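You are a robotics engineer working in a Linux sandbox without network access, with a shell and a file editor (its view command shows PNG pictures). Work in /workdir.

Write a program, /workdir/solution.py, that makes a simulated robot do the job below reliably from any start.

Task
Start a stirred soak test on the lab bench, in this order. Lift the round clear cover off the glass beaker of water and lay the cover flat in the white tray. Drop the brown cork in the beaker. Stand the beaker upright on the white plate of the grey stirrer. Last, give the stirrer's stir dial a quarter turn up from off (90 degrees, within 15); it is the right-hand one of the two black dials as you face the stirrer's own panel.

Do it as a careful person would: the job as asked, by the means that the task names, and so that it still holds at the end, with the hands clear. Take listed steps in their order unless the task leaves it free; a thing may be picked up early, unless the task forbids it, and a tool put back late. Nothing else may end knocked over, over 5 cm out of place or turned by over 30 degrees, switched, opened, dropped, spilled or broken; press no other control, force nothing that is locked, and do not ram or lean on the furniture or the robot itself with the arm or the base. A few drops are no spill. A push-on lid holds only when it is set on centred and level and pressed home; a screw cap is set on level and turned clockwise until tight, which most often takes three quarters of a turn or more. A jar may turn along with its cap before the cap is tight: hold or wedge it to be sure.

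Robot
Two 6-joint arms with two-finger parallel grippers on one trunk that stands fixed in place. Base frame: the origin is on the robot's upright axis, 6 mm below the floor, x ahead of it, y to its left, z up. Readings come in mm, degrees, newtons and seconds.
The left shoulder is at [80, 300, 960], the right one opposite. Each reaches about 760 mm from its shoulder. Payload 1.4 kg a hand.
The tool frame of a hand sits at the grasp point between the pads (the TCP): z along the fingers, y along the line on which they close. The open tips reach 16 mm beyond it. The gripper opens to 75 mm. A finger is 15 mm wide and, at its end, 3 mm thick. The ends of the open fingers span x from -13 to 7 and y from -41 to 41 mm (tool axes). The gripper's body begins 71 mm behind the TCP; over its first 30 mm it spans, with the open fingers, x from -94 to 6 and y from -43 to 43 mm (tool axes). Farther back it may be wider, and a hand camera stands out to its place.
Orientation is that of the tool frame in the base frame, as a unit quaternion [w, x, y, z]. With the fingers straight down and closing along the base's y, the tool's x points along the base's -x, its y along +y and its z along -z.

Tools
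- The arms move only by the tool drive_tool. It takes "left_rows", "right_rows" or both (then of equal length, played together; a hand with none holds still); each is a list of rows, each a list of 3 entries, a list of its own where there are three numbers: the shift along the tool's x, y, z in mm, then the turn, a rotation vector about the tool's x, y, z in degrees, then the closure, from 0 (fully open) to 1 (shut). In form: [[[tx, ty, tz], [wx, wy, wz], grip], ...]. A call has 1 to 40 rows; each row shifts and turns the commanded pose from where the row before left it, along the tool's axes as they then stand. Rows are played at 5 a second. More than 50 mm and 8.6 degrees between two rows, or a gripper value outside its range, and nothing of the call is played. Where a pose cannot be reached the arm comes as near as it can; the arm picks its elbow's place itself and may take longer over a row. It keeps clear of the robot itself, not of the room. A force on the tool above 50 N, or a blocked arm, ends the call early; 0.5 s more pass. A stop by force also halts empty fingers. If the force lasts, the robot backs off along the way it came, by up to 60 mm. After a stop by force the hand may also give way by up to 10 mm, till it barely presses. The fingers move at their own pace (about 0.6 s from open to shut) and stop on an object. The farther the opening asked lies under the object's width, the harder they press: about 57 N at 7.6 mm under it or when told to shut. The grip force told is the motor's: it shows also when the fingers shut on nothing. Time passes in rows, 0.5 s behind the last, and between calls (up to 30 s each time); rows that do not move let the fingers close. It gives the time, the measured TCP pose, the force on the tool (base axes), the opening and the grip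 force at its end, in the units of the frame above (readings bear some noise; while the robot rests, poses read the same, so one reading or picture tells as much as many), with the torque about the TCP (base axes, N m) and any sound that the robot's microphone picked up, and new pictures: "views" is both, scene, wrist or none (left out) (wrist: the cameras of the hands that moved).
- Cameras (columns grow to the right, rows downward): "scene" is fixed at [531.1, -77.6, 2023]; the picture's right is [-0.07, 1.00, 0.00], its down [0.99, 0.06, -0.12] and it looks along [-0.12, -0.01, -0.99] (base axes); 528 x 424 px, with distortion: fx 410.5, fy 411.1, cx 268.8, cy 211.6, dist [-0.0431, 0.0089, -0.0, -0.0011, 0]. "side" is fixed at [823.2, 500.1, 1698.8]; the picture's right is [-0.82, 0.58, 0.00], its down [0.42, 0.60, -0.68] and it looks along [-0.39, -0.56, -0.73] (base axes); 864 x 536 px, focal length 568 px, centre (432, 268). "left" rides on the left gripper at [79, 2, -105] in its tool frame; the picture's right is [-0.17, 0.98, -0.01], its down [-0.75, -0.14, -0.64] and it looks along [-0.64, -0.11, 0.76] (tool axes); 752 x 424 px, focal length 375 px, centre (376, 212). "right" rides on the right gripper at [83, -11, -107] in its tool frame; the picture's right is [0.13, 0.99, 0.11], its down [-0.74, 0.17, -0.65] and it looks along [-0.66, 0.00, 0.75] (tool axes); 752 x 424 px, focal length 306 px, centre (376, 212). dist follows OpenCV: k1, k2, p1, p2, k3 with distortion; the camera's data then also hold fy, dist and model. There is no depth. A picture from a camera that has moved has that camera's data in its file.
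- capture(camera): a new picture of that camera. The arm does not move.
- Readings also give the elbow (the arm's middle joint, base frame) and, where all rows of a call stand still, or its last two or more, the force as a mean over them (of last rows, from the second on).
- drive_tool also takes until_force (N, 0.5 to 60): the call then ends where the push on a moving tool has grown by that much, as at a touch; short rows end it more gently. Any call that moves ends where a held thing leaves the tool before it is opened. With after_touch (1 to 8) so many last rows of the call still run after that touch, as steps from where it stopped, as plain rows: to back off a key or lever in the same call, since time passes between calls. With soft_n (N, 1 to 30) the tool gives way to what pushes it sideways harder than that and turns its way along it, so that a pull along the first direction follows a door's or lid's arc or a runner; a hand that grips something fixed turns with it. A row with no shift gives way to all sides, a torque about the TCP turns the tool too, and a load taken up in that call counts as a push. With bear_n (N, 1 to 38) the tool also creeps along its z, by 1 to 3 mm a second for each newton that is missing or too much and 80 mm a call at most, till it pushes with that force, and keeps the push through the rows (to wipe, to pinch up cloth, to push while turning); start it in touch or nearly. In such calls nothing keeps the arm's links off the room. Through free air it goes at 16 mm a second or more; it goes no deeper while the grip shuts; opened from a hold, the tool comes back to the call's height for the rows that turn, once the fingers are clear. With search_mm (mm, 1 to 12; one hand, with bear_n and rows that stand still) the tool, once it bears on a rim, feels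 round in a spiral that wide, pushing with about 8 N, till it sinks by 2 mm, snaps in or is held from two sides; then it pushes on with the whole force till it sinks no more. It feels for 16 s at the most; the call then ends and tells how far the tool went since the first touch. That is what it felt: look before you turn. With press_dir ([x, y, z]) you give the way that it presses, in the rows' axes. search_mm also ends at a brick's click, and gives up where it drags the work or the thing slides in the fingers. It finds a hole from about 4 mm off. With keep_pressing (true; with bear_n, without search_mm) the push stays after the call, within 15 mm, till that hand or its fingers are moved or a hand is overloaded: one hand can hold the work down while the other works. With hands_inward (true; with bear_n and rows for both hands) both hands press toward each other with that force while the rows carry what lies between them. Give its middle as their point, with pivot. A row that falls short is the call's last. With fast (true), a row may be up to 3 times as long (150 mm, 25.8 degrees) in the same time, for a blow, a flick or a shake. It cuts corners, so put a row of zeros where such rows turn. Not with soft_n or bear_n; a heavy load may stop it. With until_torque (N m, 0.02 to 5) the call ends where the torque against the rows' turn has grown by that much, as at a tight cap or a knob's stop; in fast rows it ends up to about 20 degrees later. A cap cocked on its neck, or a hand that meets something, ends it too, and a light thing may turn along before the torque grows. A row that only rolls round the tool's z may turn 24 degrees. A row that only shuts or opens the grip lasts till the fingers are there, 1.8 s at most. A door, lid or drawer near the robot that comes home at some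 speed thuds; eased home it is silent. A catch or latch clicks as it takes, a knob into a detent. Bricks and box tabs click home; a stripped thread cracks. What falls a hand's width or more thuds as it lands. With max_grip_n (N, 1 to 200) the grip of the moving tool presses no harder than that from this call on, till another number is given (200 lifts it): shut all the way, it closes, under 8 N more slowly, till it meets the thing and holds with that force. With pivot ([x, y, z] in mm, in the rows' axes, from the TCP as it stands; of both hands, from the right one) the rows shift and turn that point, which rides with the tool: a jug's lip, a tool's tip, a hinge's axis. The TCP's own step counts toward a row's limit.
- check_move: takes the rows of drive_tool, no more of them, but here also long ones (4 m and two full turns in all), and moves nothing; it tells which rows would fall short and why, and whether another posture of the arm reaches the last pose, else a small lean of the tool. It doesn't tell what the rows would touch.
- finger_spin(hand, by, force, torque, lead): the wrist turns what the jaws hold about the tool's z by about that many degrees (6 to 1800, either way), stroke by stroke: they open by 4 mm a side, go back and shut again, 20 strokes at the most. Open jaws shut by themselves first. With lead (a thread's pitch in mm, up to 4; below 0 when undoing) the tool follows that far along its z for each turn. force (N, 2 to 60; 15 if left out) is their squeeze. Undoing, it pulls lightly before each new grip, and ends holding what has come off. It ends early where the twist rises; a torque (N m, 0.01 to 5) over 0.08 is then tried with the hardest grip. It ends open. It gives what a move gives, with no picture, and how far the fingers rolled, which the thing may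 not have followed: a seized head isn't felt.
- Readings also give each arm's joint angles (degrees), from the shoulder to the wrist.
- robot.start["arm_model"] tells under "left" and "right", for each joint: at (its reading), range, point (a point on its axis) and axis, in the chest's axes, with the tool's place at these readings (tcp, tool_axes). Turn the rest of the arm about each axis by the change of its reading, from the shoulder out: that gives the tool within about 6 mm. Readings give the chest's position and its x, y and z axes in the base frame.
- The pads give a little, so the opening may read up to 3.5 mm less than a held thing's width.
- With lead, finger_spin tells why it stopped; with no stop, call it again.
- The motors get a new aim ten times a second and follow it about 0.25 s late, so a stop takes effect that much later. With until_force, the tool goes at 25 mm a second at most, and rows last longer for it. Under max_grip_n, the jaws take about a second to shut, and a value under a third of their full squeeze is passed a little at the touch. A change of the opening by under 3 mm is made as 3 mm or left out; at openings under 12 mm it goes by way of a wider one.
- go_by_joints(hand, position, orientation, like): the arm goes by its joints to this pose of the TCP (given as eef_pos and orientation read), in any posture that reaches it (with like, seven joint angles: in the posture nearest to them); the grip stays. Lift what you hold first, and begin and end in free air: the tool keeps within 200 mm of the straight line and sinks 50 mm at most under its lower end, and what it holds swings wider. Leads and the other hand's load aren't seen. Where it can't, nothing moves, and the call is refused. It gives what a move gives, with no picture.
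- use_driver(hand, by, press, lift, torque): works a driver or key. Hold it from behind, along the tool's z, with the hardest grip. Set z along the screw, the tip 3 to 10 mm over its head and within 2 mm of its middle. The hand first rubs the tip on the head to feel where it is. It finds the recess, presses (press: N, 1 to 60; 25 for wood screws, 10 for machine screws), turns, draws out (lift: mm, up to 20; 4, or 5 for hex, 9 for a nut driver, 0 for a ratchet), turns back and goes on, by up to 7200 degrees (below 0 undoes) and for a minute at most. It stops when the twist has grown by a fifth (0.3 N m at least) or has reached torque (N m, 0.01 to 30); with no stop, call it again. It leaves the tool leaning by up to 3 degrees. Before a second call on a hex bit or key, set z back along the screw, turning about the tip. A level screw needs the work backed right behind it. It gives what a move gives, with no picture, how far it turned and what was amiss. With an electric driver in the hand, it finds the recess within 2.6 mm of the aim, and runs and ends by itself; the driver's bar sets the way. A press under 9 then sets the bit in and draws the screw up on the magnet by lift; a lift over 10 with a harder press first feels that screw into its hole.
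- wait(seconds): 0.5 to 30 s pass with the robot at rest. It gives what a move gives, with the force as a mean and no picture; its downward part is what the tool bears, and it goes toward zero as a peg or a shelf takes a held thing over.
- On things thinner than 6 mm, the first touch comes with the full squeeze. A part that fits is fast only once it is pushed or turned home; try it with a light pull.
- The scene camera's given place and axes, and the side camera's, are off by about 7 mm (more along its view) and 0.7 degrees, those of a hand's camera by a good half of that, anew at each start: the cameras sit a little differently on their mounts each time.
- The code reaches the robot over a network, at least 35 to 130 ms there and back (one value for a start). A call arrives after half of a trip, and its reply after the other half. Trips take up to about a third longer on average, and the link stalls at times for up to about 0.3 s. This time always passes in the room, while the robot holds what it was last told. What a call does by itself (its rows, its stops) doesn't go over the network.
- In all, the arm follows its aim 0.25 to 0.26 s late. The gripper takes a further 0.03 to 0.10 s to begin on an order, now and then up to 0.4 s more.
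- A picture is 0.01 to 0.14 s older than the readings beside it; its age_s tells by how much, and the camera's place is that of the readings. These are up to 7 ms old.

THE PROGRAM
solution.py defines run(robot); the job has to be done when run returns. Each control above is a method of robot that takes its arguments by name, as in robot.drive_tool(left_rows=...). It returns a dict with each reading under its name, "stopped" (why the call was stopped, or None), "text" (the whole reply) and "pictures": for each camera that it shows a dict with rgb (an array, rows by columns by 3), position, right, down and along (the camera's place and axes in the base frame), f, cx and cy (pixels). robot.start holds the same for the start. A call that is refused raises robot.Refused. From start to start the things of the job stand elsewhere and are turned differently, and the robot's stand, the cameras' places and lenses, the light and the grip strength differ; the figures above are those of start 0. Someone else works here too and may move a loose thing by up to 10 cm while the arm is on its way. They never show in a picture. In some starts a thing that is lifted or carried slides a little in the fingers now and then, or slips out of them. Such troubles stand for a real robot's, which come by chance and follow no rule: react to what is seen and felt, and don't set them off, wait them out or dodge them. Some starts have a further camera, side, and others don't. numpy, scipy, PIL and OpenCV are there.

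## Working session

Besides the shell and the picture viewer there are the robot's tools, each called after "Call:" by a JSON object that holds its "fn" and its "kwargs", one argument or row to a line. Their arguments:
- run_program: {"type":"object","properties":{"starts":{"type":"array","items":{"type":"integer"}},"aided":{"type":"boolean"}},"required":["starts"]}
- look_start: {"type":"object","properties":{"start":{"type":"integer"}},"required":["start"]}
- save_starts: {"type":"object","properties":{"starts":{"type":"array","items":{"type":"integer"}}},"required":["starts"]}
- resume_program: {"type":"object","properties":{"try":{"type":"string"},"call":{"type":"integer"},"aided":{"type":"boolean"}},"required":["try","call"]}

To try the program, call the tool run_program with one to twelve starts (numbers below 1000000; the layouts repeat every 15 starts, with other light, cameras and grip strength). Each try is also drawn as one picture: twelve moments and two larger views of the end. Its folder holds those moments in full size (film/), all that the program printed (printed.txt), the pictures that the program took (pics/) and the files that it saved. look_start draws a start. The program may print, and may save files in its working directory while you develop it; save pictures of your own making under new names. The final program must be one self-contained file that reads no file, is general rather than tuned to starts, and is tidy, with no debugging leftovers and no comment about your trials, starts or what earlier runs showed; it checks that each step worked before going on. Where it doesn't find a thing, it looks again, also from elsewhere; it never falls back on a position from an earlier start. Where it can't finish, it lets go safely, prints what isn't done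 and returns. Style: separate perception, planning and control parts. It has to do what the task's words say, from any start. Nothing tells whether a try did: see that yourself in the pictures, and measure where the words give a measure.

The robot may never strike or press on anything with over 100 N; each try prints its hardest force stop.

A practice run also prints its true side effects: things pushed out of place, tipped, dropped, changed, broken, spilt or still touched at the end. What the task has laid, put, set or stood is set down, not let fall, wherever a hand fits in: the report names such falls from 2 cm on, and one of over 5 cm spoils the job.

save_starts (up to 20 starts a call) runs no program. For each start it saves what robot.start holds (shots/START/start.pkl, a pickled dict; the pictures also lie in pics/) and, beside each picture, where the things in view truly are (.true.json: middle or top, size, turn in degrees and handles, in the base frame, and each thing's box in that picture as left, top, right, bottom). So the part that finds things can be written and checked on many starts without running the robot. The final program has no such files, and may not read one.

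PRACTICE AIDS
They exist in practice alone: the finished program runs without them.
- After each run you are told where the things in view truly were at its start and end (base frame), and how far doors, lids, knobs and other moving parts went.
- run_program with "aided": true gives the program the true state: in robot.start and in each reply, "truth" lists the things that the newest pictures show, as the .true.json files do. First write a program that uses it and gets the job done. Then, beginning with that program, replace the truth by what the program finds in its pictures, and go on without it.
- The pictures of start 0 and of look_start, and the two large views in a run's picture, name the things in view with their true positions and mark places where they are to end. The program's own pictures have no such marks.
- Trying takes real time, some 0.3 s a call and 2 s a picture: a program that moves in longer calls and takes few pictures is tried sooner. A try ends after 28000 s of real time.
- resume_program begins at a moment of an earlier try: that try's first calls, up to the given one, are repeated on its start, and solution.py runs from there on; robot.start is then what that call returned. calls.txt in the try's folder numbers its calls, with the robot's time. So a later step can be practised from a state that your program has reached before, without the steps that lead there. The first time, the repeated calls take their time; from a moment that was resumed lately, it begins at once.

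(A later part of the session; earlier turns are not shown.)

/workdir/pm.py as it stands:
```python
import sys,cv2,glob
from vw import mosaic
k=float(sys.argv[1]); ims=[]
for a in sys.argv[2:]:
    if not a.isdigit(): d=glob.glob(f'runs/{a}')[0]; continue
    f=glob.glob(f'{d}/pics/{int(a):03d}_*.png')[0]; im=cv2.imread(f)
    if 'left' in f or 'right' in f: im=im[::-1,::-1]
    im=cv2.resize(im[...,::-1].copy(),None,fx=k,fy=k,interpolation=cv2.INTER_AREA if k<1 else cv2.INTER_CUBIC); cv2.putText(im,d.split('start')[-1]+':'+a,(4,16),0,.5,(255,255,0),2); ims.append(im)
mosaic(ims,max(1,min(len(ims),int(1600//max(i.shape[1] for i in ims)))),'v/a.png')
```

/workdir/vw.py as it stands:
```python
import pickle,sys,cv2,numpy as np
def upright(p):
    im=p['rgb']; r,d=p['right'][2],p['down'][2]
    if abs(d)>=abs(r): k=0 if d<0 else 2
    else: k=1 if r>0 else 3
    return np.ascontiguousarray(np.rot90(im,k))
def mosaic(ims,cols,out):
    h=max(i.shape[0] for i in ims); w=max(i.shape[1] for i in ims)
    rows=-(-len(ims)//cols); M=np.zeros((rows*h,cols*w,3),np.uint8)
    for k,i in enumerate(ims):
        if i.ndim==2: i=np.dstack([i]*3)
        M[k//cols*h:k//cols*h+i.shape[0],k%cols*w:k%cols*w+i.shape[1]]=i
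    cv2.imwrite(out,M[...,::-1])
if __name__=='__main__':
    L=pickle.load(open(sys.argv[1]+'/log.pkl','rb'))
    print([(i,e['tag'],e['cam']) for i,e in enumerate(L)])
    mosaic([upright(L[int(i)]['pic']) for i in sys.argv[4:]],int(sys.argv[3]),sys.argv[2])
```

```bash
cd /workdir; sed -n 60,100p runs/031_start149/calls.txt | awk '{printf "%s:%s:%s ",$1,$2,substr($4,1,3)}'; echo; ls runs/031_start149/pics | grep png | sed -n '22,$p' | sed 's/.png//' | tr '\n' ' '; ls runs/031_start149/film | tr '\n' ' '
```

```text
60:119.4:cap 61:123.3:dri 62:125.3:dri 63:125.4:cap 64:127.9:dri 65:127.9:cap 66:129.7:dri 67:130.6:dri 68:131.8:dri 69:132.9:dri 70:133.9:dri 71:134.8:dri 72:134.9:cap 73:136.8:dri 74:138.7:dri 75:140.3:dri 76:140.3:cap 77:142.3:dri 78:143.7:dri 79:145.0:dri 80:147.2:dri 81:151.0:dri 82:151.8:go_ 83:153.7:dri 84:153.8:cap 85:153.9:cap 86:154.1:cap 87:154.4:cap 88:170.1:dri 89:173.7:dri 90:173.7:cap 91:176.3:dri 92:176.3:cap 93:178.0:dri 94:179.4:dri 95:180.6:dri 96:181.5:dri 97:182.4:dri 98:182.5:cap 99:184.4:dri 100:186.3:dri 
072_scene 073_side 074_right 078_right 080_right 088_right 093_right 102_scene 103_side 104_left 105_right 109_right 111_right 118_right 122_right 125_right 132_right 137_right 139_right 140_right 149_right 00_0s.png 01_13s.png 02_38s.png 03_58s.png 04_85s.png 05_99s.png 06_118s.png 07_125s.png 08_151s.png 09_179s.png 10_207s.png 11_246s.png 
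```

Call:
{"fn": "run_program", "kwargs": {
  "starts": [156,157,158,159,160,161,162]
}}

```text
start 156: the program ran to its end; ended at 224 s after 110 calls; force stops 0; side effects: none; picture: runs/032_start156/film.png
truly, at the start (base frame, mm): sample pot lid middle [664.0, -49.0, 1009.0], turned 167.0 degrees; white weighing tray top [653.0, -326.0, 912.0], turned -15.0 degrees; agglomerate cork middle [620.0, 354.0, 920.0], turned 175.0 degrees; lab beaker middle [666.0, -49.0, 958.0], turned 167.0 degrees; plate top [716.0, 146.0, 1012.0], turned -110.0 degrees; stirrer plate stir dial middle [547.0, 159.0, 960.0], turned to 0.0 degrees (shut 0.0, open 180.0); stirrer plate heat dial middle [580.0, 247.0, 960.0], turned to 270.0 degrees (shut 270.0, open 0.0); weighing tray middle [653.0, -326.0, 923.0], turned -15.0 degrees; water jug middle [560.0, -499.0, 981.0], turned -84.0 degrees; wet bench right drawer middle [646.0, -206.0, 791.0], slid to 0.0 (shut 0.0, open 344.0); lab bottle middle [619.0, 518.0, 975.0], turned -98.0 degrees; cap middle [619.0, 518.0, 1035.0], turned -98.0 degrees; stirrer plate middle [701.0, 152.0, 960.0], turned -110.0 degrees; wet bench left drawer middle [703.0, 446.0, 791.0], slid to 0.0 (shut 0.0, open 344.0)
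truly, at the end (base frame, mm): sample pot lid middle [657.0, -326.0, 915.0], turned 133.0 degrees; white weighing tray top [653.0, -326.0, 912.0], turned -15.0 degrees; agglomerate cork middle [707.0, 148.0, 1040.0], turned 179.0 degrees; lab beaker middle [709.0, 150.0, 1061.0], turned -176.0 degrees; plate top [716.0, 147.0, 1012.0], turned -110.0 degrees; stirrer plate stir dial middle [547.0, 160.0, 960.0], turned to 90.1 degrees (shut 0.0, open 180.0); stirrer plate heat dial middle [580.0, 247.0, 960.0], turned to 270.0 degrees (shut 270.0, open 0.0); water jug middle [560.0, -499.0, 981.0], turned -84.0 degrees; cap middle [619.0, 518.0, 1035.0], turned -98.0 degrees
truly, parts that move: stirrer plate stir dial turns from 0 (shut) to 180 (open) degrees: 0 at the start, 0 to 90.2 on the way, 90.1 at the end; stirrer plate heat dial turns from 270 (shut) to 0 (open) degrees: 270 at the start, 270 to 270 on the way, 270 at the end; wet bench right drawer slides from 0 (shut) to 344 (open) mm: 0 at the start, 0 to 0 on the way, 0 at the end; wet bench left drawer slides from 0 (shut) to 344 (open) mm: 0 at the start, 0 to 0 on the way, 0 at the end; lab balance tare button slides from 0 (shut) to 2 (open) mm: -0 at the start, -0 to -0 on the way, -0 at the end; lab balance side door slides from 0 (shut) to 112 (open) mm: 0 at the start, 0 to 0 on the way, 0 at the end
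All steps are done.

start 157: the program ran to its end; ended at 212 s after 105 calls; force stops 0; side effects: none; picture: runs/032_start157/film.png
truly, at the start (base frame, mm): sample pot lid middle [621.0, -50.0, 1018.0], turned -177.0 degrees; white weighing tray top [613.0, -276.0, 919.0], turned 155.0 degrees; agglomerate cork middle [518.0, 356.0, 928.0], turned -176.0 degrees; lab beaker middle [623.0, -50.0, 965.0], turned -177.0 degrees; plate top [656.0, 160.0, 1020.0], turned -82.0 degrees; stirrer plate stir dial middle [500.0, 92.0, 967.0], turned to 0.0 degrees (shut 0.0, open 180.0); stirrer plate heat dial middle [487.0, 185.0, 967.0], turned to 270.0 degrees (shut 270.0, open 0.0); lab bottle middle [493.0, 523.0, 991.0], turned -125.0 degrees; weighing tray middle [613.0, -276.0, 930.0], turned 155.0 degrees; wet bench left drawer middle [587.0, 460.0, 797.0], slid to 0.0 (shut 0.0, open 348.0); cap middle [493.0, 523.0, 1059.0], turned -125.0 degrees; wet bench right drawer middle [629.0, -199.0, 797.0], slid to 0.0 (shut 0.0, open 348.0); stirrer plate middle [640.0, 158.0, 968.0], turned -82.0 degrees; water jug middle [641.0, -474.0, 988.0], turned -118.0 degrees
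truly, at the end (base frame, mm): sample pot lid middle [617.0, -274.0, 922.0], turned 161.0 degrees; white weighing tray top [613.0, -276.0, 919.0], turned 155.0 degrees; agglomerate cork middle [665.0, 158.0, 1048.0], turned -19.0 degrees; lab beaker middle [660.0, 159.0, 1070.0], turned -179.0 degrees; plate top [656.0, 160.0, 1020.0], turned -82.0 degrees; stirrer plate stir dial middle [500.0, 92.0, 967.0], turned to 90.2 degrees (shut 0.0, open 180.0); stirrer plate heat dial middle [487.0, 185.0, 967.0], turned to 270.0 degrees (shut 270.0, open 0.0); cap middle [493.0, 523.0, 1059.0], turned -125.0 degrees; lab bottle middle [493.0, 523.0, 991.0], turned -125.0 degrees; weighing tray middle [613.0, -276.0, 930.0], turned 155.0 degrees; stirrer plate middle [640.0, 158.0, 968.0], turned -82.0 degrees
truly, parts that move: stirrer plate stir dial turns from 0 (shut) to 180 (open) degrees: 0 at the start, 0 to 90.5 on the way, 90.2 at the end; stirrer plate heat dial turns from 270 (shut) to 0 (open) degrees: 270 at the start, 270 to 270 on the way, 270 at the end; wet bench left drawer slides from 0 (shut) to 348 (open) mm: 0 at the start, 0 to 0 on the way, 0 at the end; wet bench right drawer slides from 0 (shut) to 348 (open) mm: 0 at the start, 0 to 0 on the way, 0 at the end; lab balance tare button slides from 0 (shut) to 2 (open) mm: -0 at the start, -0 to -0 on the way, -0 at the end; lab balance side door slides from 0 (shut) to 113 (open) mm: 0 at the start, 0 to 0 on the way, 0 at the end
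All steps are done.

start 158: the program ran to its end; ended at 204 s after 100 calls; force stops 0; side effects: none; picture: runs/032_start158/film.png
truly, at the start (base frame, mm): sample pot lid middle [488.0, -419.0, 926.0], turned 140.0 degrees; white weighing tray top [352.0, -585.0, 838.0], turned -64.0 degrees; agglomerate cork middle [703.0, -132.0, 845.0], turned 134.0 degrees; lab beaker middle [489.0, -420.0, 879.0], turned 140.0 degrees; plate top [660.0, -339.0, 928.0], turned -133.0 degrees; stirrer plate stir dial middle [523.0, -269.0, 881.0], turned to 0.0 degrees (shut 0.0, open 180.0); water jug middle [137.0, -663.0, 901.0], turned -105.0 degrees; weighing tray middle [352.0, -585.0, 849.0], turned -64.0 degrees; wet bench right drawer middle [389.0, -531.0, 728.0], slid to -0.0 (shut 0.0, open 312.0); lab balance tare button middle [415.0, -768.0, 892.0], slid to -0.0 (shut 0.0, open 2.0); soak jar middle [-42.0, -824.0, 883.0], turned 178.0 degrees; soak jar middle [33.0, -915.0, 883.0], turned -106.0 degrees; soak jar middle [107.0, -986.0, 883.0], turned -135.0 degrees; balance pan middle [525.0, -798.0, 922.0], turned -145.0 degrees
truly, at the end (base frame, mm): sample pot lid middle [356.0, -591.0, 841.0], turned 141.0 degrees; white weighing tray top [352.0, -585.0, 838.0], turned -64.0 degrees; agglomerate cork middle [662.0, -339.0, 953.0], turned 158.0 degrees; lab beaker middle [665.0, -340.0, 973.0], turned 154.0 degrees; plate top [660.0, -339.0, 928.0], turned -133.0 degrees; stirrer plate stir dial middle [523.0, -269.0, 881.0], turned to 90.2 degrees (shut 0.0, open 180.0); stirrer plate heat dial middle [581.0, -207.0, 881.0], turned to 270.0 degrees (shut 270.0, open 0.0); weighing tray middle [352.0, -585.0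, 849.0], turned -64.0 degrees
truly, parts that move: stirrer plate stir dial turns from 0 (shut) to 180 (open) degrees: 0 at the start, 0 to 90.5 on the way, 90.2 at the end; wet bench right drawer slides from 0 (shut) to 312 (open) mm: -0 at the start, -0 to -0 on the way, -0 at the end; lab balance tare button slides from 0 (shut) to 2 (open) mm: -0 at the start, -0 to -0 on the way, -0 at the end; stirrer plate heat dial turns from 270 (shut) to 0 (open) degrees: 270 at the start, 270 to 270 on the way, 270 at the end; lab balance side door slides from 0 (shut) to 102 (open) mm: 0 at the start, 0 to 0 on the way, 0 at the end; wet bench left drawer slides from 0 (shut) to 312 (open) mm: 0 at the start, 0 to 0 on the way, 0 at the end
All steps are done.

start 159: the program ran to its end; ended at 217 s after 106 calls; force stops 0; side effects: none; picture: runs/032_start159/film.png
truly, at the start (base frame, mm): sample pot lid middle [644.0, -41.0, 1039.0], turned -163.0 degrees; white weighing tray top [666.0, -257.0, 939.0], turned 67.0 degrees; agglomerate cork middle [576.0, 361.0, 948.0], turned -179.0 degrees; lab beaker middle [646.0, -40.0, 986.0], turned -163.0 degrees; plate top [722.0, 162.0, 1041.0], turned -89.0 degrees; stirrer plate stir dial middle [556.0, 112.0, 988.0], turned to 0.0 degrees (shut 0.0, open 180.0); stirrer plate heat dial middle [555.0, 207.0, 988.0], turned to 270.0 degrees (shut 270.0, open 0.0); lab bottle middle [559.0, 525.0, 1002.0], turned -102.0 degrees; weighing tray middle [666.0, -257.0, 951.0], turned 67.0 degrees; wet bench right drawer middle [664.0, -205.0, 815.0], slid to -0.0 (shut 0.0, open 352.0); cap middle [559.0, 525.0, 1062.0], turned -102.0 degrees; wet bench left drawer middle [650.0, 464.0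, 815.0], slid to 0.0 (shut 0.0, open 352.0); water jug middle [659.0, -518.0, 1017.0], turned -46.0 degrees; stirrer plate middle [705.0, 162.0, 988.0], turned -89.0 degrees
truly, at the end (base frame, mm): sample pot lid middle [673.0, -257.0, 942.0], turned 178.0 degrees; white weighing tray top [666.0, -257.0, 939.0], turned 67.0 degrees; agglomerate cork middle [718.0, 159.0, 1070.0], turned -31.0 degrees; lab beaker middle [711.0, 164.0, 1092.0], turned -166.0 degrees; plate top [722.0, 162.0, 1041.0], turned -89.0 degrees; stirrer plate stir dial middle [556.0, 112.0, 988.0], turned to 90.1 degrees (shut 0.0, open 180.0); stirrer plate heat dial middle [555.0, 207.0, 988.0], turned to 270.0 degrees (shut 270.0, open 0.0); cap middle [559.0, 525.0, 1062.0], turned -102.0 degrees; lab bottle middle [559.0, 525.0, 1002.0], turned -102.0 degrees
truly, parts that move: stirrer plate stir dial turns from 0 (shut) to 180 (open) degrees: 0 at the start, 0 to 90.3 on the way, 90.1 at the end; stirrer plate heat dial turns from 270 (shut) to 0 (open) degrees: 270 at the start, 270 to 270 on the way, 270 at the end; wet bench right drawer slides from 0 (shut) to 352 (open) mm: -0 at the start, -0 to -0 on the way, -0 at the end; wet bench left drawer slides from 0 (shut) to 352 (open) mm: 0 at the start, 0 to 0 on the way, 0 at the end; lab balance tare button slides from 0 (shut) to 2 (open) mm: -0 at the start, -0 to -0 on the way, -0 at the end; lab balance side door slides from 0 (shut) to 115 (open) mm: 0 at the start, 0 to 0 on the way, 0 at the end
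All steps are done.

start 160: the program ran to its end; ended at 234 s after 118 calls; force stops 0; side effects: none; picture: runs/032_start160/film.png
truly, at the start (base frame, mm): sample pot lid middle [636.0, 12.0, 948.0], turned 164.0 degrees; white weighing tray top [610.0, -145.0, 858.0], turned 1.0 degrees; agglomerate cork middle [582.0, 372.0, 865.0], turned 176.0 degrees; lab beaker middle [638.0, 11.0, 899.0], turned 164.0 degrees; plate top [689.0, 195.0, 950.0], turned -84.0 degrees; stirrer plate stir dial middle [543.0, 135.0, 901.0], turned to 0.0 degrees (shut 0.0, open 180.0); stirrer plate heat dial middle [534.0, 222.0, 901.0], turned to 270.0 degrees (shut 270.0, open 0.0); water jug middle [540.0, -456.0, 923.0], turned -49.0 degrees; weighing tray middle [610.0, -145.0, 869.0], turned 1.0 degrees; stirrer plate middle [674.0, 193.0, 902.0], turned -84.0 degrees; wet bench right drawer middle [620.0, -148.0, 744.0], slid to -0.0 (shut 0.0, open 320.0); lab bottle middle [587.0, 531.0, 917.0], turned -69.0 degrees; cap middle [587.0, 531.0, 973.0], turned -69.0 degrees; wet bench left drawer middle [657.0, 460.0, 744.0], slid to 0.0 (shut 0.0, open 320.0); lab balance tare button middle [803.0, -309.0, 913.0], slid to -0.0 (shut 0.0, open 2.0)
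truly, at the end (base frame, mm): sample pot lid middle [620.0, -145.0, 860.0], turned 157.0 degrees; white weighing tray top [610.0, -145.0, 858.0], turned 1.0 degrees; agglomerate cork middle [690.0, 196.0, 976.0], turned 4.0 degrees; lab beaker middle [693.0, 192.0, 996.0], turned 151.0 degrees; plate top [689.0, 195.0, 950.0], turned -84.0 degrees; stirrer plate stir dial middle [543.0, 135.0, 901.0], turned to 90.2 degrees (shut 0.0, open 180.0); stirrer plate heat dial middle [534.0, 222.0, 901.0], turned to 270.0 degrees (shut 270.0, open 0.0); water jug middle [540.0, -456.0, 923.0], turned -49.0 degrees; cap middle [587.0, 531.0, 973.0], turned -69.0 degrees
truly, parts that move: stirrer plate stir dial turns from 0 (shut) to 180 (open) degrees: 0 at the start, 0 to 90.4 on the way, 90.2 at the end; stirrer plate heat dial turns from 270 (shut) to 0 (open) degrees: 270 at the start, 270 to 270 on the way, 270 at the end; wet bench right drawer slides from 0 (shut) to 320 (open) mm: -0 at the start, -0 to -0 on the way, -0 at the end; wet bench left drawer slides from 0 (shut) to 320 (open) mm: 0 at the start, 0 to 0 on the way, 0 at the end; lab balance tare button slides from 0 (shut) to 2 (open) mm: -0 at the start, -0 to -0 on the way, -0 at the end; lab balance side door slides from 0 (shut) to 104 (open) mm: 0 at the start, 0 to 0 on the way, 0 at the end
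All steps are done.

start 161: the program ran to its end; ended at 296 s after 141 calls; force stops 0; side effects: none; picture: runs/032_start161/film.png
truly, at the start (base frame, mm): sample pot lid middle [680.0, -127.0, 948.0], turned -169.0 degrees; white weighing tray top [714.0, -281.0, 858.0], turned 82.0 degrees; agglomerate cork middle [618.0, 242.0, 865.0], turned 180.0 degrees; lab beaker middle [681.0, -126.0, 900.0], turned -169.0 degrees; plate top [744.0, 56.0, 950.0], turned -77.0 degrees; stirrer plate stir dial middle [607.0, -22.0, 902.0], turned to 0.0 degrees (shut 0.0, open 180.0); lab bottle middle [603.0, 405.0, 917.0], turned -114.0 degrees; cap middle [603.0, 405.0, 973.0], turned -114.0 degrees; stirrer plate heat dial middle [587.0, 63.0, 902.0], turned to 270.0 degrees (shut 270.0, open 0.0); weighing tray middle [714.0, -281.0, 868.0], turned 82.0 degrees; wet bench left drawer middle [687.0, 333.0, 745.0], slid to 0.0 (shut 0.0, open 319.0); wet bench right drawer middle [686.0, -273.0, 745.0], slid to 0.0 (shut 0.0, open 319.0); water jug middle [600.0, -575.0, 929.0], turned -37.0 degrees; sponge middle [642.0, 589.0, 870.0]; stirrer plate middle [729.0, 52.0, 902.0], turned -77.0 degrees
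truly, at the end (base frame, mm): sample pot lid middle [719.0, -281.0, 860.0], turned 177.0 degrees; white weighing tray top [714.0, -281.0, 858.0], turned 82.0 degrees; agglomerate cork middle [733.0, 52.0, 976.0], turned -36.0 degrees; lab beaker middle [732.0, 56.0, 996.0], turned 159.0 degrees; plate top [744.0, 56.0, 950.0], turned -77.0 degrees; stirrer plate stir dial middle [607.0, -22.0, 902.0], turned to 89.7 degrees (shut 0.0, open 180.0); cap middle [603.0, 405.0, 973.0], turned -114.0 degrees; lab bottle middle [603.0, 405.0, 917.0], turned -114.0 degrees
truly, parts that move: stirrer plate stir dial turns from 0 (shut) to 180 (open) degrees: 0 at the start, 0 to 89.7 on the way, 89.7 at the end; stirrer plate heat dial turns from 270 (shut) to 0 (open) degrees: 270 at the start, 270 to 270 on the way, 270 at the end; wet bench left drawer slides from 0 (shut) to 319 (open) mm: 0 at the start, 0 to 0 on the way, 0 at the end; wet bench right drawer slides from 0 (shut) to 319 (open) mm: 0 at the start, 0 to 0 on the way, 0 at the end; lab balance tare button slides from 0 (shut) to 2 (open) mm: -0 at the start, -0 to -0 on the way, -0 at the end; lab balance side door slides from 0 (shut) to 104 (open) mm: 0 at the start, 0 to 0 on the way, 0 at the end
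All steps are done.

start 162: the program ran to its end; ended at 755 s after 280 calls; force stops 0; side effects: beaker tipped; spilled 49 ml or g; something was spilt; picture: runs/032_start162/film.png
truly, at the start (base frame, mm): sample pot lid middle [668.0, 83.0, 919.0], turned -160.0 degrees; white weighing tray top [709.0, -160.0, 831.0], turned 0.0 degrees; agglomerate cork middle [557.0, 439.0, 838.0], turned -174.0 degrees; lab beaker middle [669.0, 84.0, 872.0], turned -160.0 degrees; plate top [678.0, 273.0, 922.0], turned -73.0 degrees; stirrer plate stir dial middle [548.0, 190.0, 874.0], turned to 0.0 degrees (shut 0.0, open 180.0); stirrer plate heat dial middle [524.0, 271.0, 874.0], turned to 270.0 degrees (shut 270.0, open 0.0); stirrer plate middle [664.0, 269.0, 874.0], turned -73.0 degrees; water jug middle [700.0, -338.0, 893.0], turned -49.0 degrees; lab bottle middle [539.0, 587.0, 889.0], turned -143.0 degrees; cap middle [539.0, 587.0, 944.0], turned -143.0 degrees; weighing tray middle [709.0, -160.0, 841.0], turned 0.0 degrees; wet bench left drawer middle [615.0, 535.0, 720.0], slid to 0.0 (shut 0.0, open 313.0); soak jar middle [652.0, -566.0, 878.0], turned -109.0 degrees; wet bench right drawer middle [676.0, -57.0, 720.0], slid to -0.0 (shut 0.0, open 313.0)
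truly, at the end (base frame, mm): sample pot lid middle [712.0, -160.0, 833.0], turned 179.0 degrees; white weighing tray top [709.0, -160.0, 831.0], turned 0.0 degrees; lab beaker middle [728.0, 275.0, 955.0], turned -95.0 degrees; plate top [678.0, 273.0, 922.0], turned -73.0 degrees; stirrer plate stir dial middle [548.0, 190.0, 874.0], turned to 0.0 degrees (shut 0.0, open 180.0); stirrer plate heat dial middle [524.0, 271.0, 874.0], turned to 270.0 degrees (shut 270.0, open 0.0); cap middle [539.0, 587.0, 944.0], turned -143.0 degrees
truly, parts that move: stirrer plate stir dial turns from 0 (shut) to 180 (open) degrees: 0 at the start, 0 to 0 on the way, 0 at the end; stirrer plate heat dial turns from 270 (shut) to 0 (open) degrees: 270 at the start, 270 to 270 on the way, 270 at the end; wet bench left drawer slides from 0 (shut) to 313 (open) mm: 0 at the start, 0 to 0 on the way, 0 at the end; wet bench right drawer slides from 0 (shut) to 313 (open) mm: -0 at the start, -0 to -0 on the way, -0 at the end; lab balance tare button slides from 0 (shut) to 2 (open) mm: -0 at the start, -0 to -0 on the way, -0 at the end; lab balance side door slides from 0 (shut) to 102 (open) mm: 0 at the start, 0 to 0 on the way, 0 at the end
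Setback: the beaker isn't where it was
Setback: the beaker is nowhere to be seen
Setback: the beaker is nowhere to be seen
Setback: the beaker is nowhere to be seen
Setback: the beaker is nowhere to be seen
Setback: the beaker is nowhere to be seen
Not done: stand the beaker on the stirrer, turn the stir dial, clear the hands
```

```bash
cd /workdir && md5sum solution.py v3_solution.py && ls runs/032_start162 && cat runs/032_start162/printed.txt && wc -l runs/032_start162/calls.txt && ls runs/032_start162/pics | tr '\n' ' '
```

```text
67182f277a97009dffc867c7c6536aa9  solution.py
67182f277a97009dffc867c7c6536aa9  v3_solution.py
calls.txt
film
film.png
pics
printed.txt
solution.py
Setback: the beaker isn't where it was
Setback: the beaker is nowhere to be seen
Setback: the beaker is nowhere to be seen
Setback: the beaker is nowhere to be seen
Setback: the beaker is nowhere to be seen
Setback: the beaker is nowhere to be seen
Not done: stand the beaker on the stirrer, turn the stir dial, clear the hands
280 runs/032_start162/calls.txt
000_left.json 000_left.png 000_right.json 000_right.png 000_scene.json 000_scene.png 000_side.json 000_side.png 009_scene.json 009_scene.png 010_side.json 010_side.png 011_scene.json 011_scene.png 012_side.json 012_side.png 013_left.json 013_left.png 014_right.json 014_right.png 017_right.json 017_right.png 021_right.json 021_right.png 023_right.json 023_right.png 031_right.json 031_right.png 032_scene.json 032_scene.png 033_side.json 033_side.png 036_right.json 036_right.png 043_right.json 043_right.png 048_left.json 048_left.png 052_left.json 052_left.png 055_left.json 055_left.png 063_left.json 063_left.png 066_left.json 066_left.png 078_scene.json 078_scene.png 079_side.json 079_side.png 080_left.json 080_left.png 081_scene.json 081_scene.png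 082_side.json 082_side.png 086_left.json 086_left.png 087_scene.json 087_scene.png 088_side.json 088_side.png 090_left.json 090_left.png 097_left.json 097_left.png 103_left.json 103_left.png 106_left.json 106_left.png 113_left.json 113_left.png 114_scene.json 114_scene.png 115_side.json 115_side.png 122_scene.json 122_scene.png 123_side.json 123_side.png 124_left.json 124_left.png 125_right.json 125_right.png 129_scene.json 129_scene.png 130_side.json 130_side.png 131_left.json 131_left.png 135_scene.json 135_scene.png 136_side.json 136_side.png 137_left.json 137_left.png 141_scene.json 141_scene.png 142_side.json 142_side.png 143_left.json 143_left.png 147_scene.json 147_scene.png 148_side.json 148_side.png 149_left.json 149_left.png 155_scene.json 155_scene.png 156_side.json 156_side.png 157_right.json 157_right.png 164_scene.json 164_scene.png 165_side.json 165_side.png 166_left.json 166_left.png 167_right.json 167_right.png 171_scene.json 171_scene.png 172_side.json 172_side.png 173_left.json 173_left.png 176_scene.json 176_scene.png 177_side.json 177_side.png 178_left.json 178_left.png 181_scene.json 181_scene.png 182_side.json 182_side.png 183_left.json 183_left.png 186_scene.json 186_scene.png 187_side.json 187_side.png 188_left.json 188_left.png 193_scene.json 193_scene.png 194_side.json 194_side.png 195_right.json 195_right.png 201_scene.json 201_scene.png 202_side.json 202_side.png 203_left.json 203_left.png 204_right.json 204_right.png 208_scene.json 208_scene.png 209_side.json 209_side.png 210_left.json 210_left.png 213_scene.json 213_scene.png 214_side.json 214_side.png 215_left.json 215_left.png 218_scene.json 218_scene.png 219_side.json 219_side.png 220_left.json 220_left.png 223_scene.json 223_scene.png 224_side.json 224_side.png 225_left.json 225_left.png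 230_scene.json 230_scene.png 231_side.json 231_side.png 232_right.json 232_right.png 238_scene.json 238_scene.png 239_side.json 239_side.png 240_left.json 240_left.png 241_right.json 241_right.png 244_scene.json 244_scene.png 245_side.json 245_side.png 246_left.json 246_left.png 249_scene.json 249_scene.png 250_side.json 250_side.png 251_left.json 251_left.png 254_scene.json 254_scene.png 255_side.json 255_side.png 256_left.json 256_left.png 259_scene.json 259_scene.png 260_side.json 260_side.png 261_left.json 261_left.png 266_scene.json 266_scene.png 267_side.json 267_side.png 268_right.json 268_right.png 274_scene.json 274_scene.png 275_side.json 275_side.png 276_left.json 276_left.png 277_right.json 277_right.png 280_scene.json 280_scene.png 281_side.json 281_side.png 282_left.json 282_left.png 285_scene.json 285_scene.png 286_side.json 286_side.png 287_left.json 287_left.png 290_scene.json 290_scene.png 291_side.json 291_side.png 292_left.json 292_left.png 295_scene.json 295_scene.png 296_side.json 296_side.png 297_left.json 297_left.png 302_scene.json 302_scene.png 303_side.json 303_side.png 304_right.json 304_right.png 
```

View /workdir/runs/032_start162/film.png

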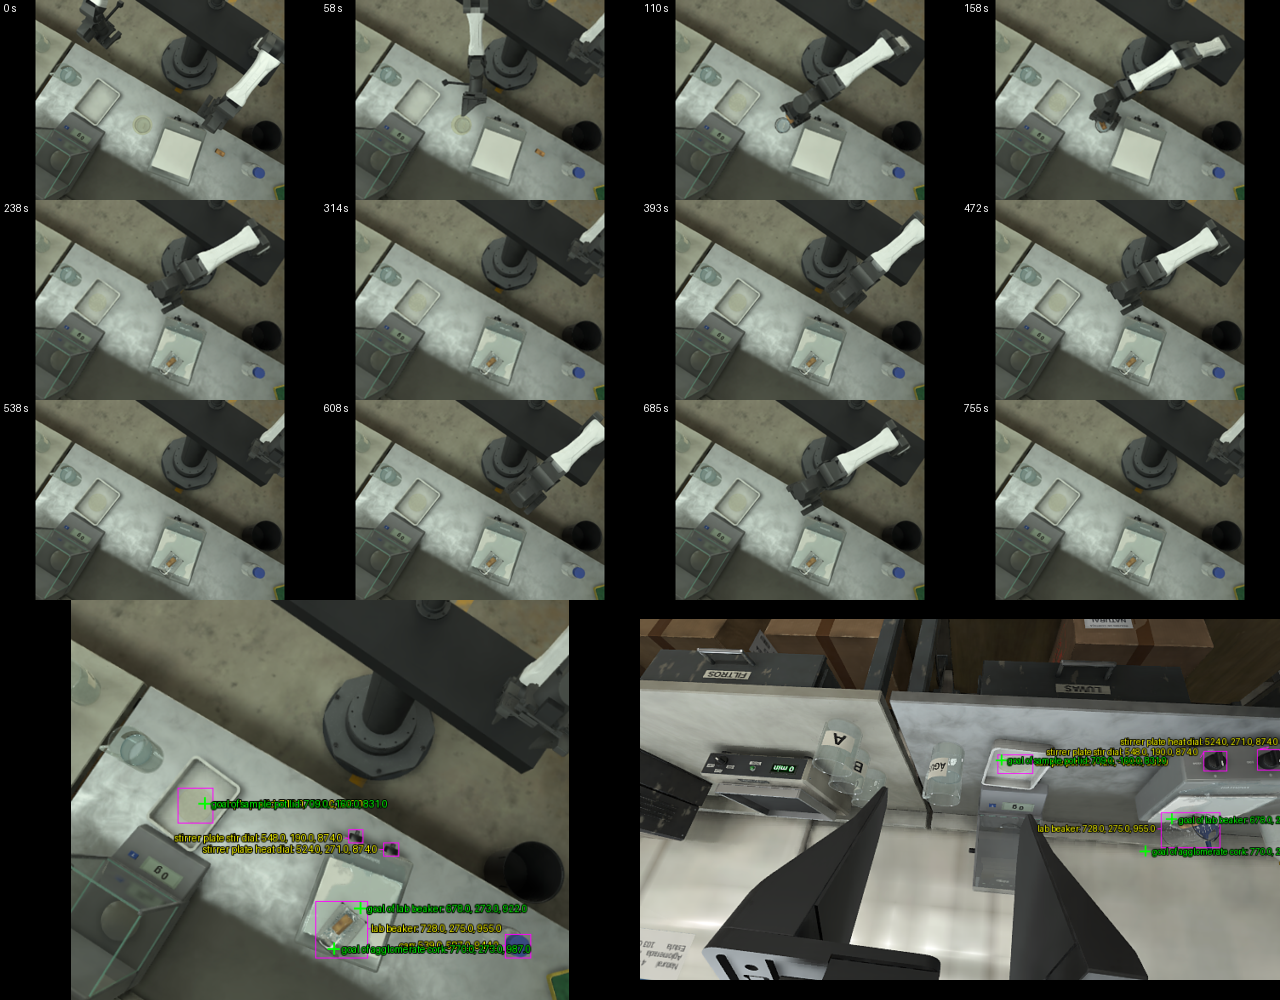

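```bash
cd /workdir && sed -n 70,104p runs/032_start162/calls.txt | cut -c1-260; python3 pm.py 0.9 032_start162 90 97 103 106 113 114
```

```text
70 138.6 s capture
71 139.5 s capture
72 139.7 s capture
73 146.3 s drive_tool
74 146.4 s capture
75 148.7 s drive_tool
76 149.7 s drive_tool
77 151.2 s drive_tool
78 152.6 s drive_tool
79 153.6 s drive_tool
80 153.8 s capture
81 156.3 s drive_tool
82 158.3 s drive_tool
83 159.9 s drive_tool
84 161.2 s drive_tool
85 161.3 s capture
86 171.4 s drive_tool
87 171.6 s capture
88 175.9 s drive_tool
89 177.3 s drive_tool
90 178.5 s drive_tool
91 181.0 s drive_tool
92 184.7 s drive_tool
93 184.8 s capture
94 185.6 s capture
95 185.8 s capture
96 192.1 s drive_tool
97 195.9 s drive_tool
98 196.8 s go_by_joints
99 198.2 s drive_tool
100 200.0 s drive_tool
101 200.2 s capture
102 200.4 s capture
103 200.6 s capture
104 201.0 s capture
```

View /workdir/v/a.png

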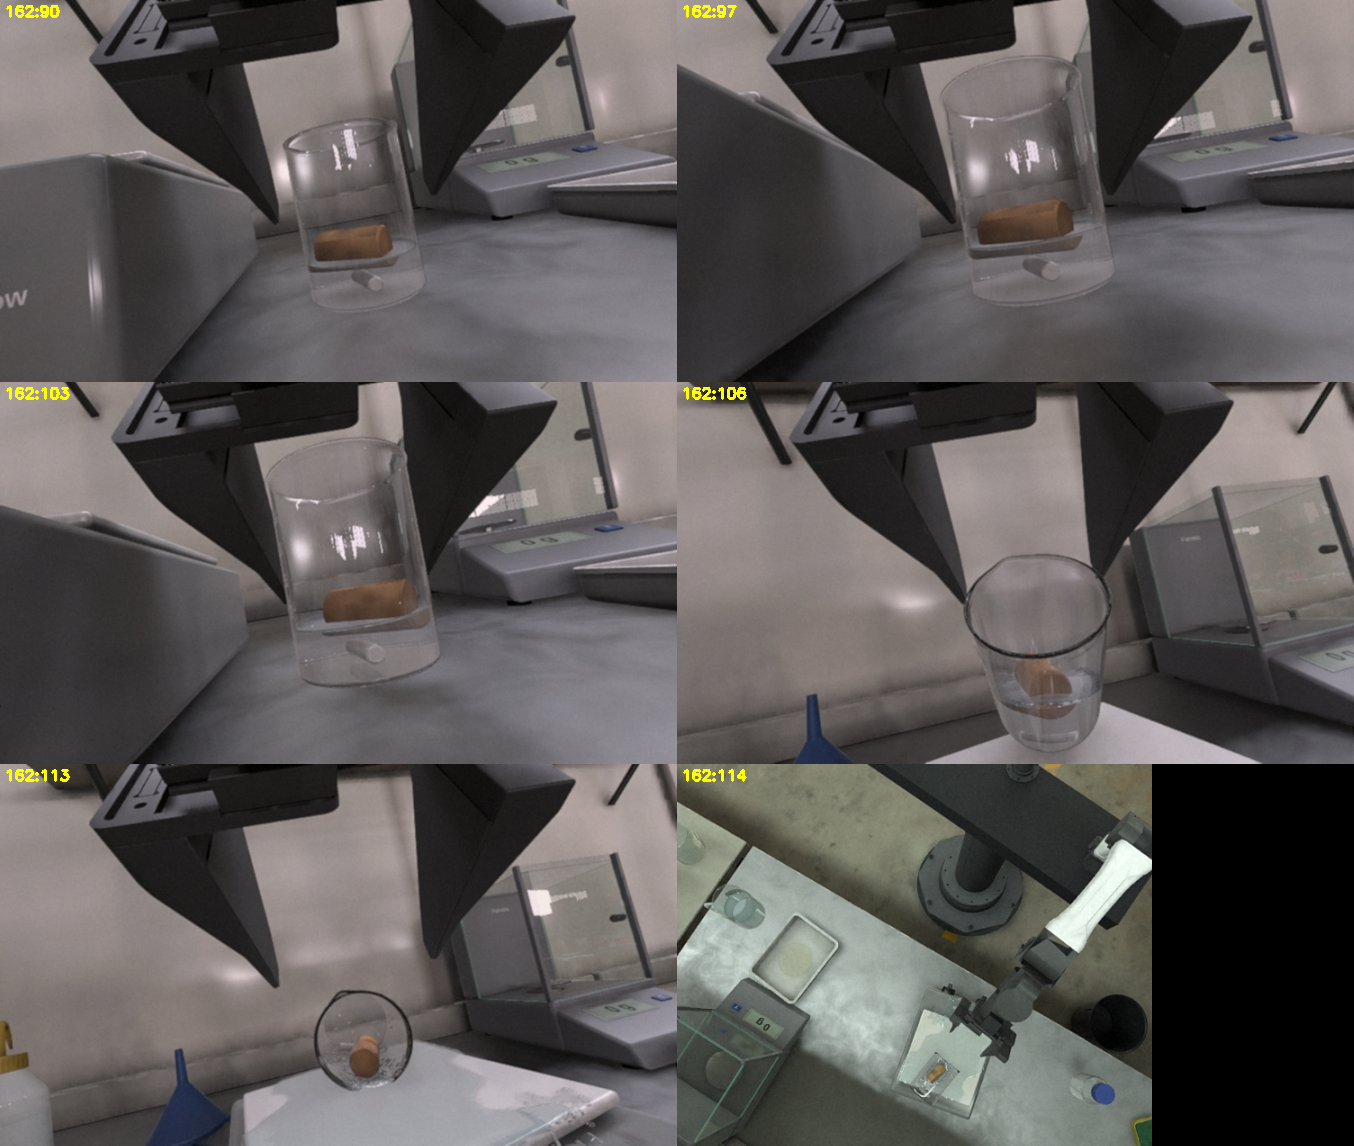

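```bash
cd /workdir && cat src/g_job.py
```

```text
# ======================================================================================================
# The job's steps
# ======================================================================================================

DIAL_GOAL, DIAL_TOLERANCE = 90.0, 8.0
ATTEMPTS = 6
LEAST_HOLD = 1.5  # fingers shut closer than this are empty
SAFE_GRIP = 28.0  # a beaker that slides till it is held closer to its rim than this is gripped anew
HOLDERS = {"tray": ("bench",), "beaker": ("bench", "plate"), "cover": ("beaker", "tray", "bench", "plate"),
           "cork": ("bench", "tray", "plate")}
LOOKOUTS = [[-80, -200, 0], [-100, 200, 0], [-200, 0, 0], [-80, -420, 0]]  # in the stirrer's frame


class Job:
    """Each step looks where its things are, acts, and looks again; it raises a Setback if it didn't work."""

    def __init__(self, robot):
        self.world = World(robot.start)
        self.eyes = Eyes(robot, self.world)
        self.arms = {hand: Arm(robot, self.world, hand) for hand in HANDS}
        self.lined_up, self.troubles, self.beaker_fell = set(), (Setback, robot.Refused), False

    def take_arm(self, hand):
        """An arm to work with, its errors measured and the other one out of the way."""
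        arm = self.arms[hand]
        for other in self.arms.values():
            if other is not arm:
                other.park()
        if hand not in self.lined_up:
            arm.travel(plan_vantage(self.world, self.world.pose("stirrer")([-80, 0, 80]), [hand]).stops[0])
            if not self.eyes.follow(self.eyes.view(hand), "stirrer"):
                raise Setback(f"the {hand} camera doesn't see the stirrer")
            self.lined_up.add(hand)
        return arm

    def overview(self, point=None):
        """Views from the fixed cameras and the hands, one of which first goes to look at a point if one is given."""
        hands = [hand for hand in HANDS if not self.world.load(hand)]
        if point is not None:
            plan = plan_vantage(self.world, point, hands)
            arm, hands = self.take_arm(plan.hand), [plan.hand]
            arm.travel(plan.stops[0])
            arm.grip(FULL_OPENING)
        return [self.eyes.view(source) for source in self.eyes.fixed + hands]

    def locate(self, name, holders, views):
        """Find a thing in some views, best near its last place; failing that, look closely there and along the bench."""
        world, eyes = self.world, self.eyes
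        last = [world.pose(name).p] if name in world.holder else []
        if any(eyes.find(views, name, holders, place, LIKELY) for place in last) or eyes.find(views, name, holders):
            return
        for place in last + list(world.pose("stirrer")(LOOKOUTS)):
            with suppress(Setback):
                views = self.overview(place)
                if eyes.find(views, name, holders) or eyes.find(views, name, holders, place, LIKELY):
                    return
        raise Setback(f"the {name} is nowhere to be seen")

    def look(self, arm, name=None):
        """Update the hand's load and a thing from the hand's camera."""
        view, load = self.eyes.view(arm.hand), self.world.load(arm.hand)
        if load:
            self.eyes.follow(view, load)
            if arm.opening < LEAST_HOLD:
                raise Setback(f"the {load} has left the fingers")
        if name not in (None, "stirrer") and not self.eyes.follow(view, name):
            raise Setback(f"the {name} isn't where it was")

    def approach(self, name, planner, opening=None):
        """Take a hand through a plan's stops, planning anew if the thing or the hand's load has moved.

        Returns the arm, and the plan's poses as they lie after the last look.
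        """
        world = self.world
        for _ in range(8):
            plan = planner(world)
            fresh = plan.hand not in self.lined_up
            arm = self.take_arm(plan.hand)
            if fresh:
                continue
            if opening:
                arm.grip(opening)
            target, hold, poses = world.pose(name), world.hold(arm.hand), plan.stops + plan.poses
            for index, move in enumerate([arm.travel, arm.slide][:len(plan.stops)]):
                move(poses[index])
                self.look(arm, name)
                shift, slip = world.pose(name) @ target.inverse(), hold @ world.hold(arm.hand).inverse()
                poses = [shift @ pose @ slip for pose in plan.stops + plan.poses]
                change = plan.poses[0].inverse() @ poses[len(plan.stops)]
                if norm(change.p) > 12 or norm(spin_of(change.R)) > 6:
                    break
            else:
                return arm, poses[len(plan.stops):]
        raise Setback(f"the {name} doesn't stay put")

    def survey(self):
        world, eyes = self.world, self.eyes
        for arm in self.arms.values():
            arm.rise()
        views = [eyes.view(camera) for camera in eyes.fixed]
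        for name in ("stirrer", "edge"):
            if not any(eyes.find([view], name) for view in views):
                raise Setback(f"the {name} is nowhere to be seen")
        views = self.overview()
        world.holder["cover"] = "beaker"
        world.belief.set("cover", np.zeros(6), [1, 1, 0, 0, 0, 0])
        for name in ("beaker", "tray", "cork"):
            self.locate(name, ["bench"], views)
        world.belief.loosen("tray", [5, 5, 1, 10, 10, 0])
        world.clutter = clutter_map(world, views[0])

    def uncover(self):
        world = self.world
        if world.holder["cover"] == "tray":
            return
        if world.holder["cover"] not in HANDS:
            arm, (pinch, lifted) = self.approach("beaker", plan_pinch, PINCH_OPENING)
            arm.creep(pinch, [3.0, 2.0, 1.0])
            arm.take("cover", LEAST_HOLD)
            arm.slide(lifted)
            self.look(arm, "beaker")
        arm, (touch, lowered, away) = self.approach("tray", plan_lay)
        arm.slide(touch + 10 * UP)
        arm.settle(touch, 3.0)
        arm.grip(LAY_OPENING)
        world.put("cover", "tray", world.middle("tray"), 8.0)
        arm.slide(lowered, stride=5)
        arm.slide(away, stride=5)
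        self.look(arm, "cover")

    def drop_cork(self):
        world = self.world
        if world.holder["cork"] not in HANDS:
            arm, (grasp, *away) = self.approach("cork", plan_cork_grasp, CORK_OPENING)
            arm.creep(grasp, [2.0, 3.0, 2.0])
            arm.take("cork", CORK_RADIUS)
            arm.slide(*away)
            self.look(arm)
        arm, (release, above, away) = self.approach("beaker", plan_drop)
        arm.slide(above)
        arm.settle(release, 3.0)
        arm.grip(CORK_OPENING)
        del world.holder["cork"]
        arm.slide(above, away)

    def add_cork(self):
        if "cork" in self.world.holder:
            self.drop_cork()
        views = self.overview(self.world.pose("beaker").p)
        if not self.eyes.follow(views[-1], "beaker"):
            raise Setback("the beaker isn't where it was")
        if not cork_is_afloat(views):
            self.locate("cork", HOLDERS["cork"], views)
            raise Setback("the cork isn't in the beaker")

    def carry_beaker(self, holder, place):
        """Stand the beaker on a holder, at a place that is given in the stirrer's frame."""
        world = self.world
        if world.holder["beaker"] not in HANDS:
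            arm, (grasp, *_) = self.approach("beaker", lambda now: plan_beaker_grasp(now, now.pose("stirrer")(place)), FULL_OPENING)
            arm.settle(grasp.advanced(-22), [4.0, 0.7, 4.0])
            arm.creep(grasp, [3.0, 1.0, 1.5])
            self.look(arm, "beaker")
            arm.take("beaker", 2 * BEAKER_RADIUS * world.scale("beaker") - 8)
            gripped = world.seat("beaker").local(arm.tool.p)[2]
            arm.slide(arm.taken_at + 18 * UP, stride=4)
            arm.settle(arm.taken_at + 18 * UP, 5.0)
            self.look(arm)
            if world.seat("beaker").local(arm.tool.p)[2] > max(gripped + 6, -SAFE_GRIP):
                self.stand_beaker(arm, "bench", arm.tool + (world.level() - world.pose("beaker").p[2]) * UP)
                raise Setback("the beaker slid down in the fingers")
        arm, (stand, _) = self.approach("stirrer", lambda now: plan_set_down(now, now.pose("stirrer")(place)))
        arm.slide(stand + 6 * UP, stride=5)
        self.stand_beaker(arm, holder, stand)

    def stand_beaker(self, arm, holder, pose):
        arm.unload(pose)
        arm.grip(FULL_OPENING)
        self.world.put("beaker", holder, self.world.pose("beaker").p, 3.0)
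        arm.slide(arm.tool.advanced(-70), stride=5)
        self.look(arm, "beaker")

    def move_beaker(self):
        world = self.world
        if world.holder["beaker"] == "bench" and not can_carry(world, world.middle("plate")):
            self.carry_beaker("bench", world.pose("stirrer").local(plan_relay(world)))
        if world.holder["beaker"] != "plate":
            self.carry_beaker("plate", world.pose("stirrer").local(world.middle("plate")))

    def turn_dial(self):
        world = self.world
        for _ in range(4):
            arm, (grasp, *swing, away) = self.approach("stirrer", lambda now: plan_dial(now, DIAL_GOAL), DIAL_OPENING)
            planned = world.belief["dial"][0]
            if not self.eyes.read_dial(self.eyes.view(arm.hand)):
                raise Setback("the stir dial isn't where it was")
            if abs(world.belief["dial"][0] - planned) > DIAL_TOLERANCE:
                continue
            arm.creep(grasp, [1.5, 1.5, 1.0])
            arm.grip(0)
            arm.slide(*swing)
            arm.grip(DIAL_OPENING)
            world.belief.set("dial", [DIAL_GOAL], 20.0)
            arm.slide(away)
            if self.eyes.read_dial(self.eyes.view(arm.hand)) and abs(world.belief["dial"][0] - DIAL_GOAL) < DIAL_TOLERANCE:
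                return
        raise Setback("the stir dial doesn't stand at a quarter turn")

    def finish(self):
        for arm in self.arms.values():
            arm.park()

    def regroup(self):
        """After a setback: free the hands, unless they hold something, and find the things again."""
        world = self.world
        for hand, arm in self.arms.items():
            load = world.load(hand)
            if arm.closure == 1:
                arm.grip(0 if load else arm.opening + 15)
            if load and arm.opening < LEAST_HOLD:
                world.put(load, "bench", world.pose(load).p, 0.0)
                self.beaker_fell |= load == "beaker"
                if load == "cork":
                    del world.holder[load]
            arm.back_off()
            if not world.load(hand):
                arm.park()
                arm.grip(FULL_OPENING)
        views = self.overview()
        self.eyes.follow(views[0], "stirrer")
        for name, holders in HOLDERS.items():
            if world.holder.get(name) in holders:
                self.locate(name, holders, views)

    def persist(self, step):
        """Try a step until it works. Tells whether it did."""
        for attempt in range(ATTEMPTS):
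            try:
                if attempt and step != self.survey:
                    self.regroup()
                step()
                return True
            except self.troubles as trouble:
                print(f"Setback: {trouble}")
        return False

    def give_up(self):
        """Put what is held back where it was taken, and clear the hands."""
        for hand, arm in self.arms.items():
            with suppress(*self.troubles):
                if self.world.load(hand):
                    arm.travel(arm.taken_at + 40 * UP)
                    arm.unload(arm.taken_at)
                    del self.world.holder[self.world.load(hand)]
                arm.grip(arm.opening + 15)
                arm.back_off()
                arm.park()


def run(robot):
    job = Job(robot)
    steps = {"find the things": job.survey, "lay the cover in the tray": job.uncover, "drop the cork in the beaker": job.add_cork,
             "stand the beaker on the stirrer": job.move_beaker, "turn the stir dial": job.turn_dial, "clear the hands": job.finish}
    for index, step in enumerate(steps.values()):
        if not job.persist(step):
            job.give_up()
            print("Not done:", ", ".join(list(steps)[index:]))
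            break
    else:
        print("All steps are done.")
    if job.beaker_fell:
        print("The beaker fell from the fingers on the way, so water may have been spilt.")
```

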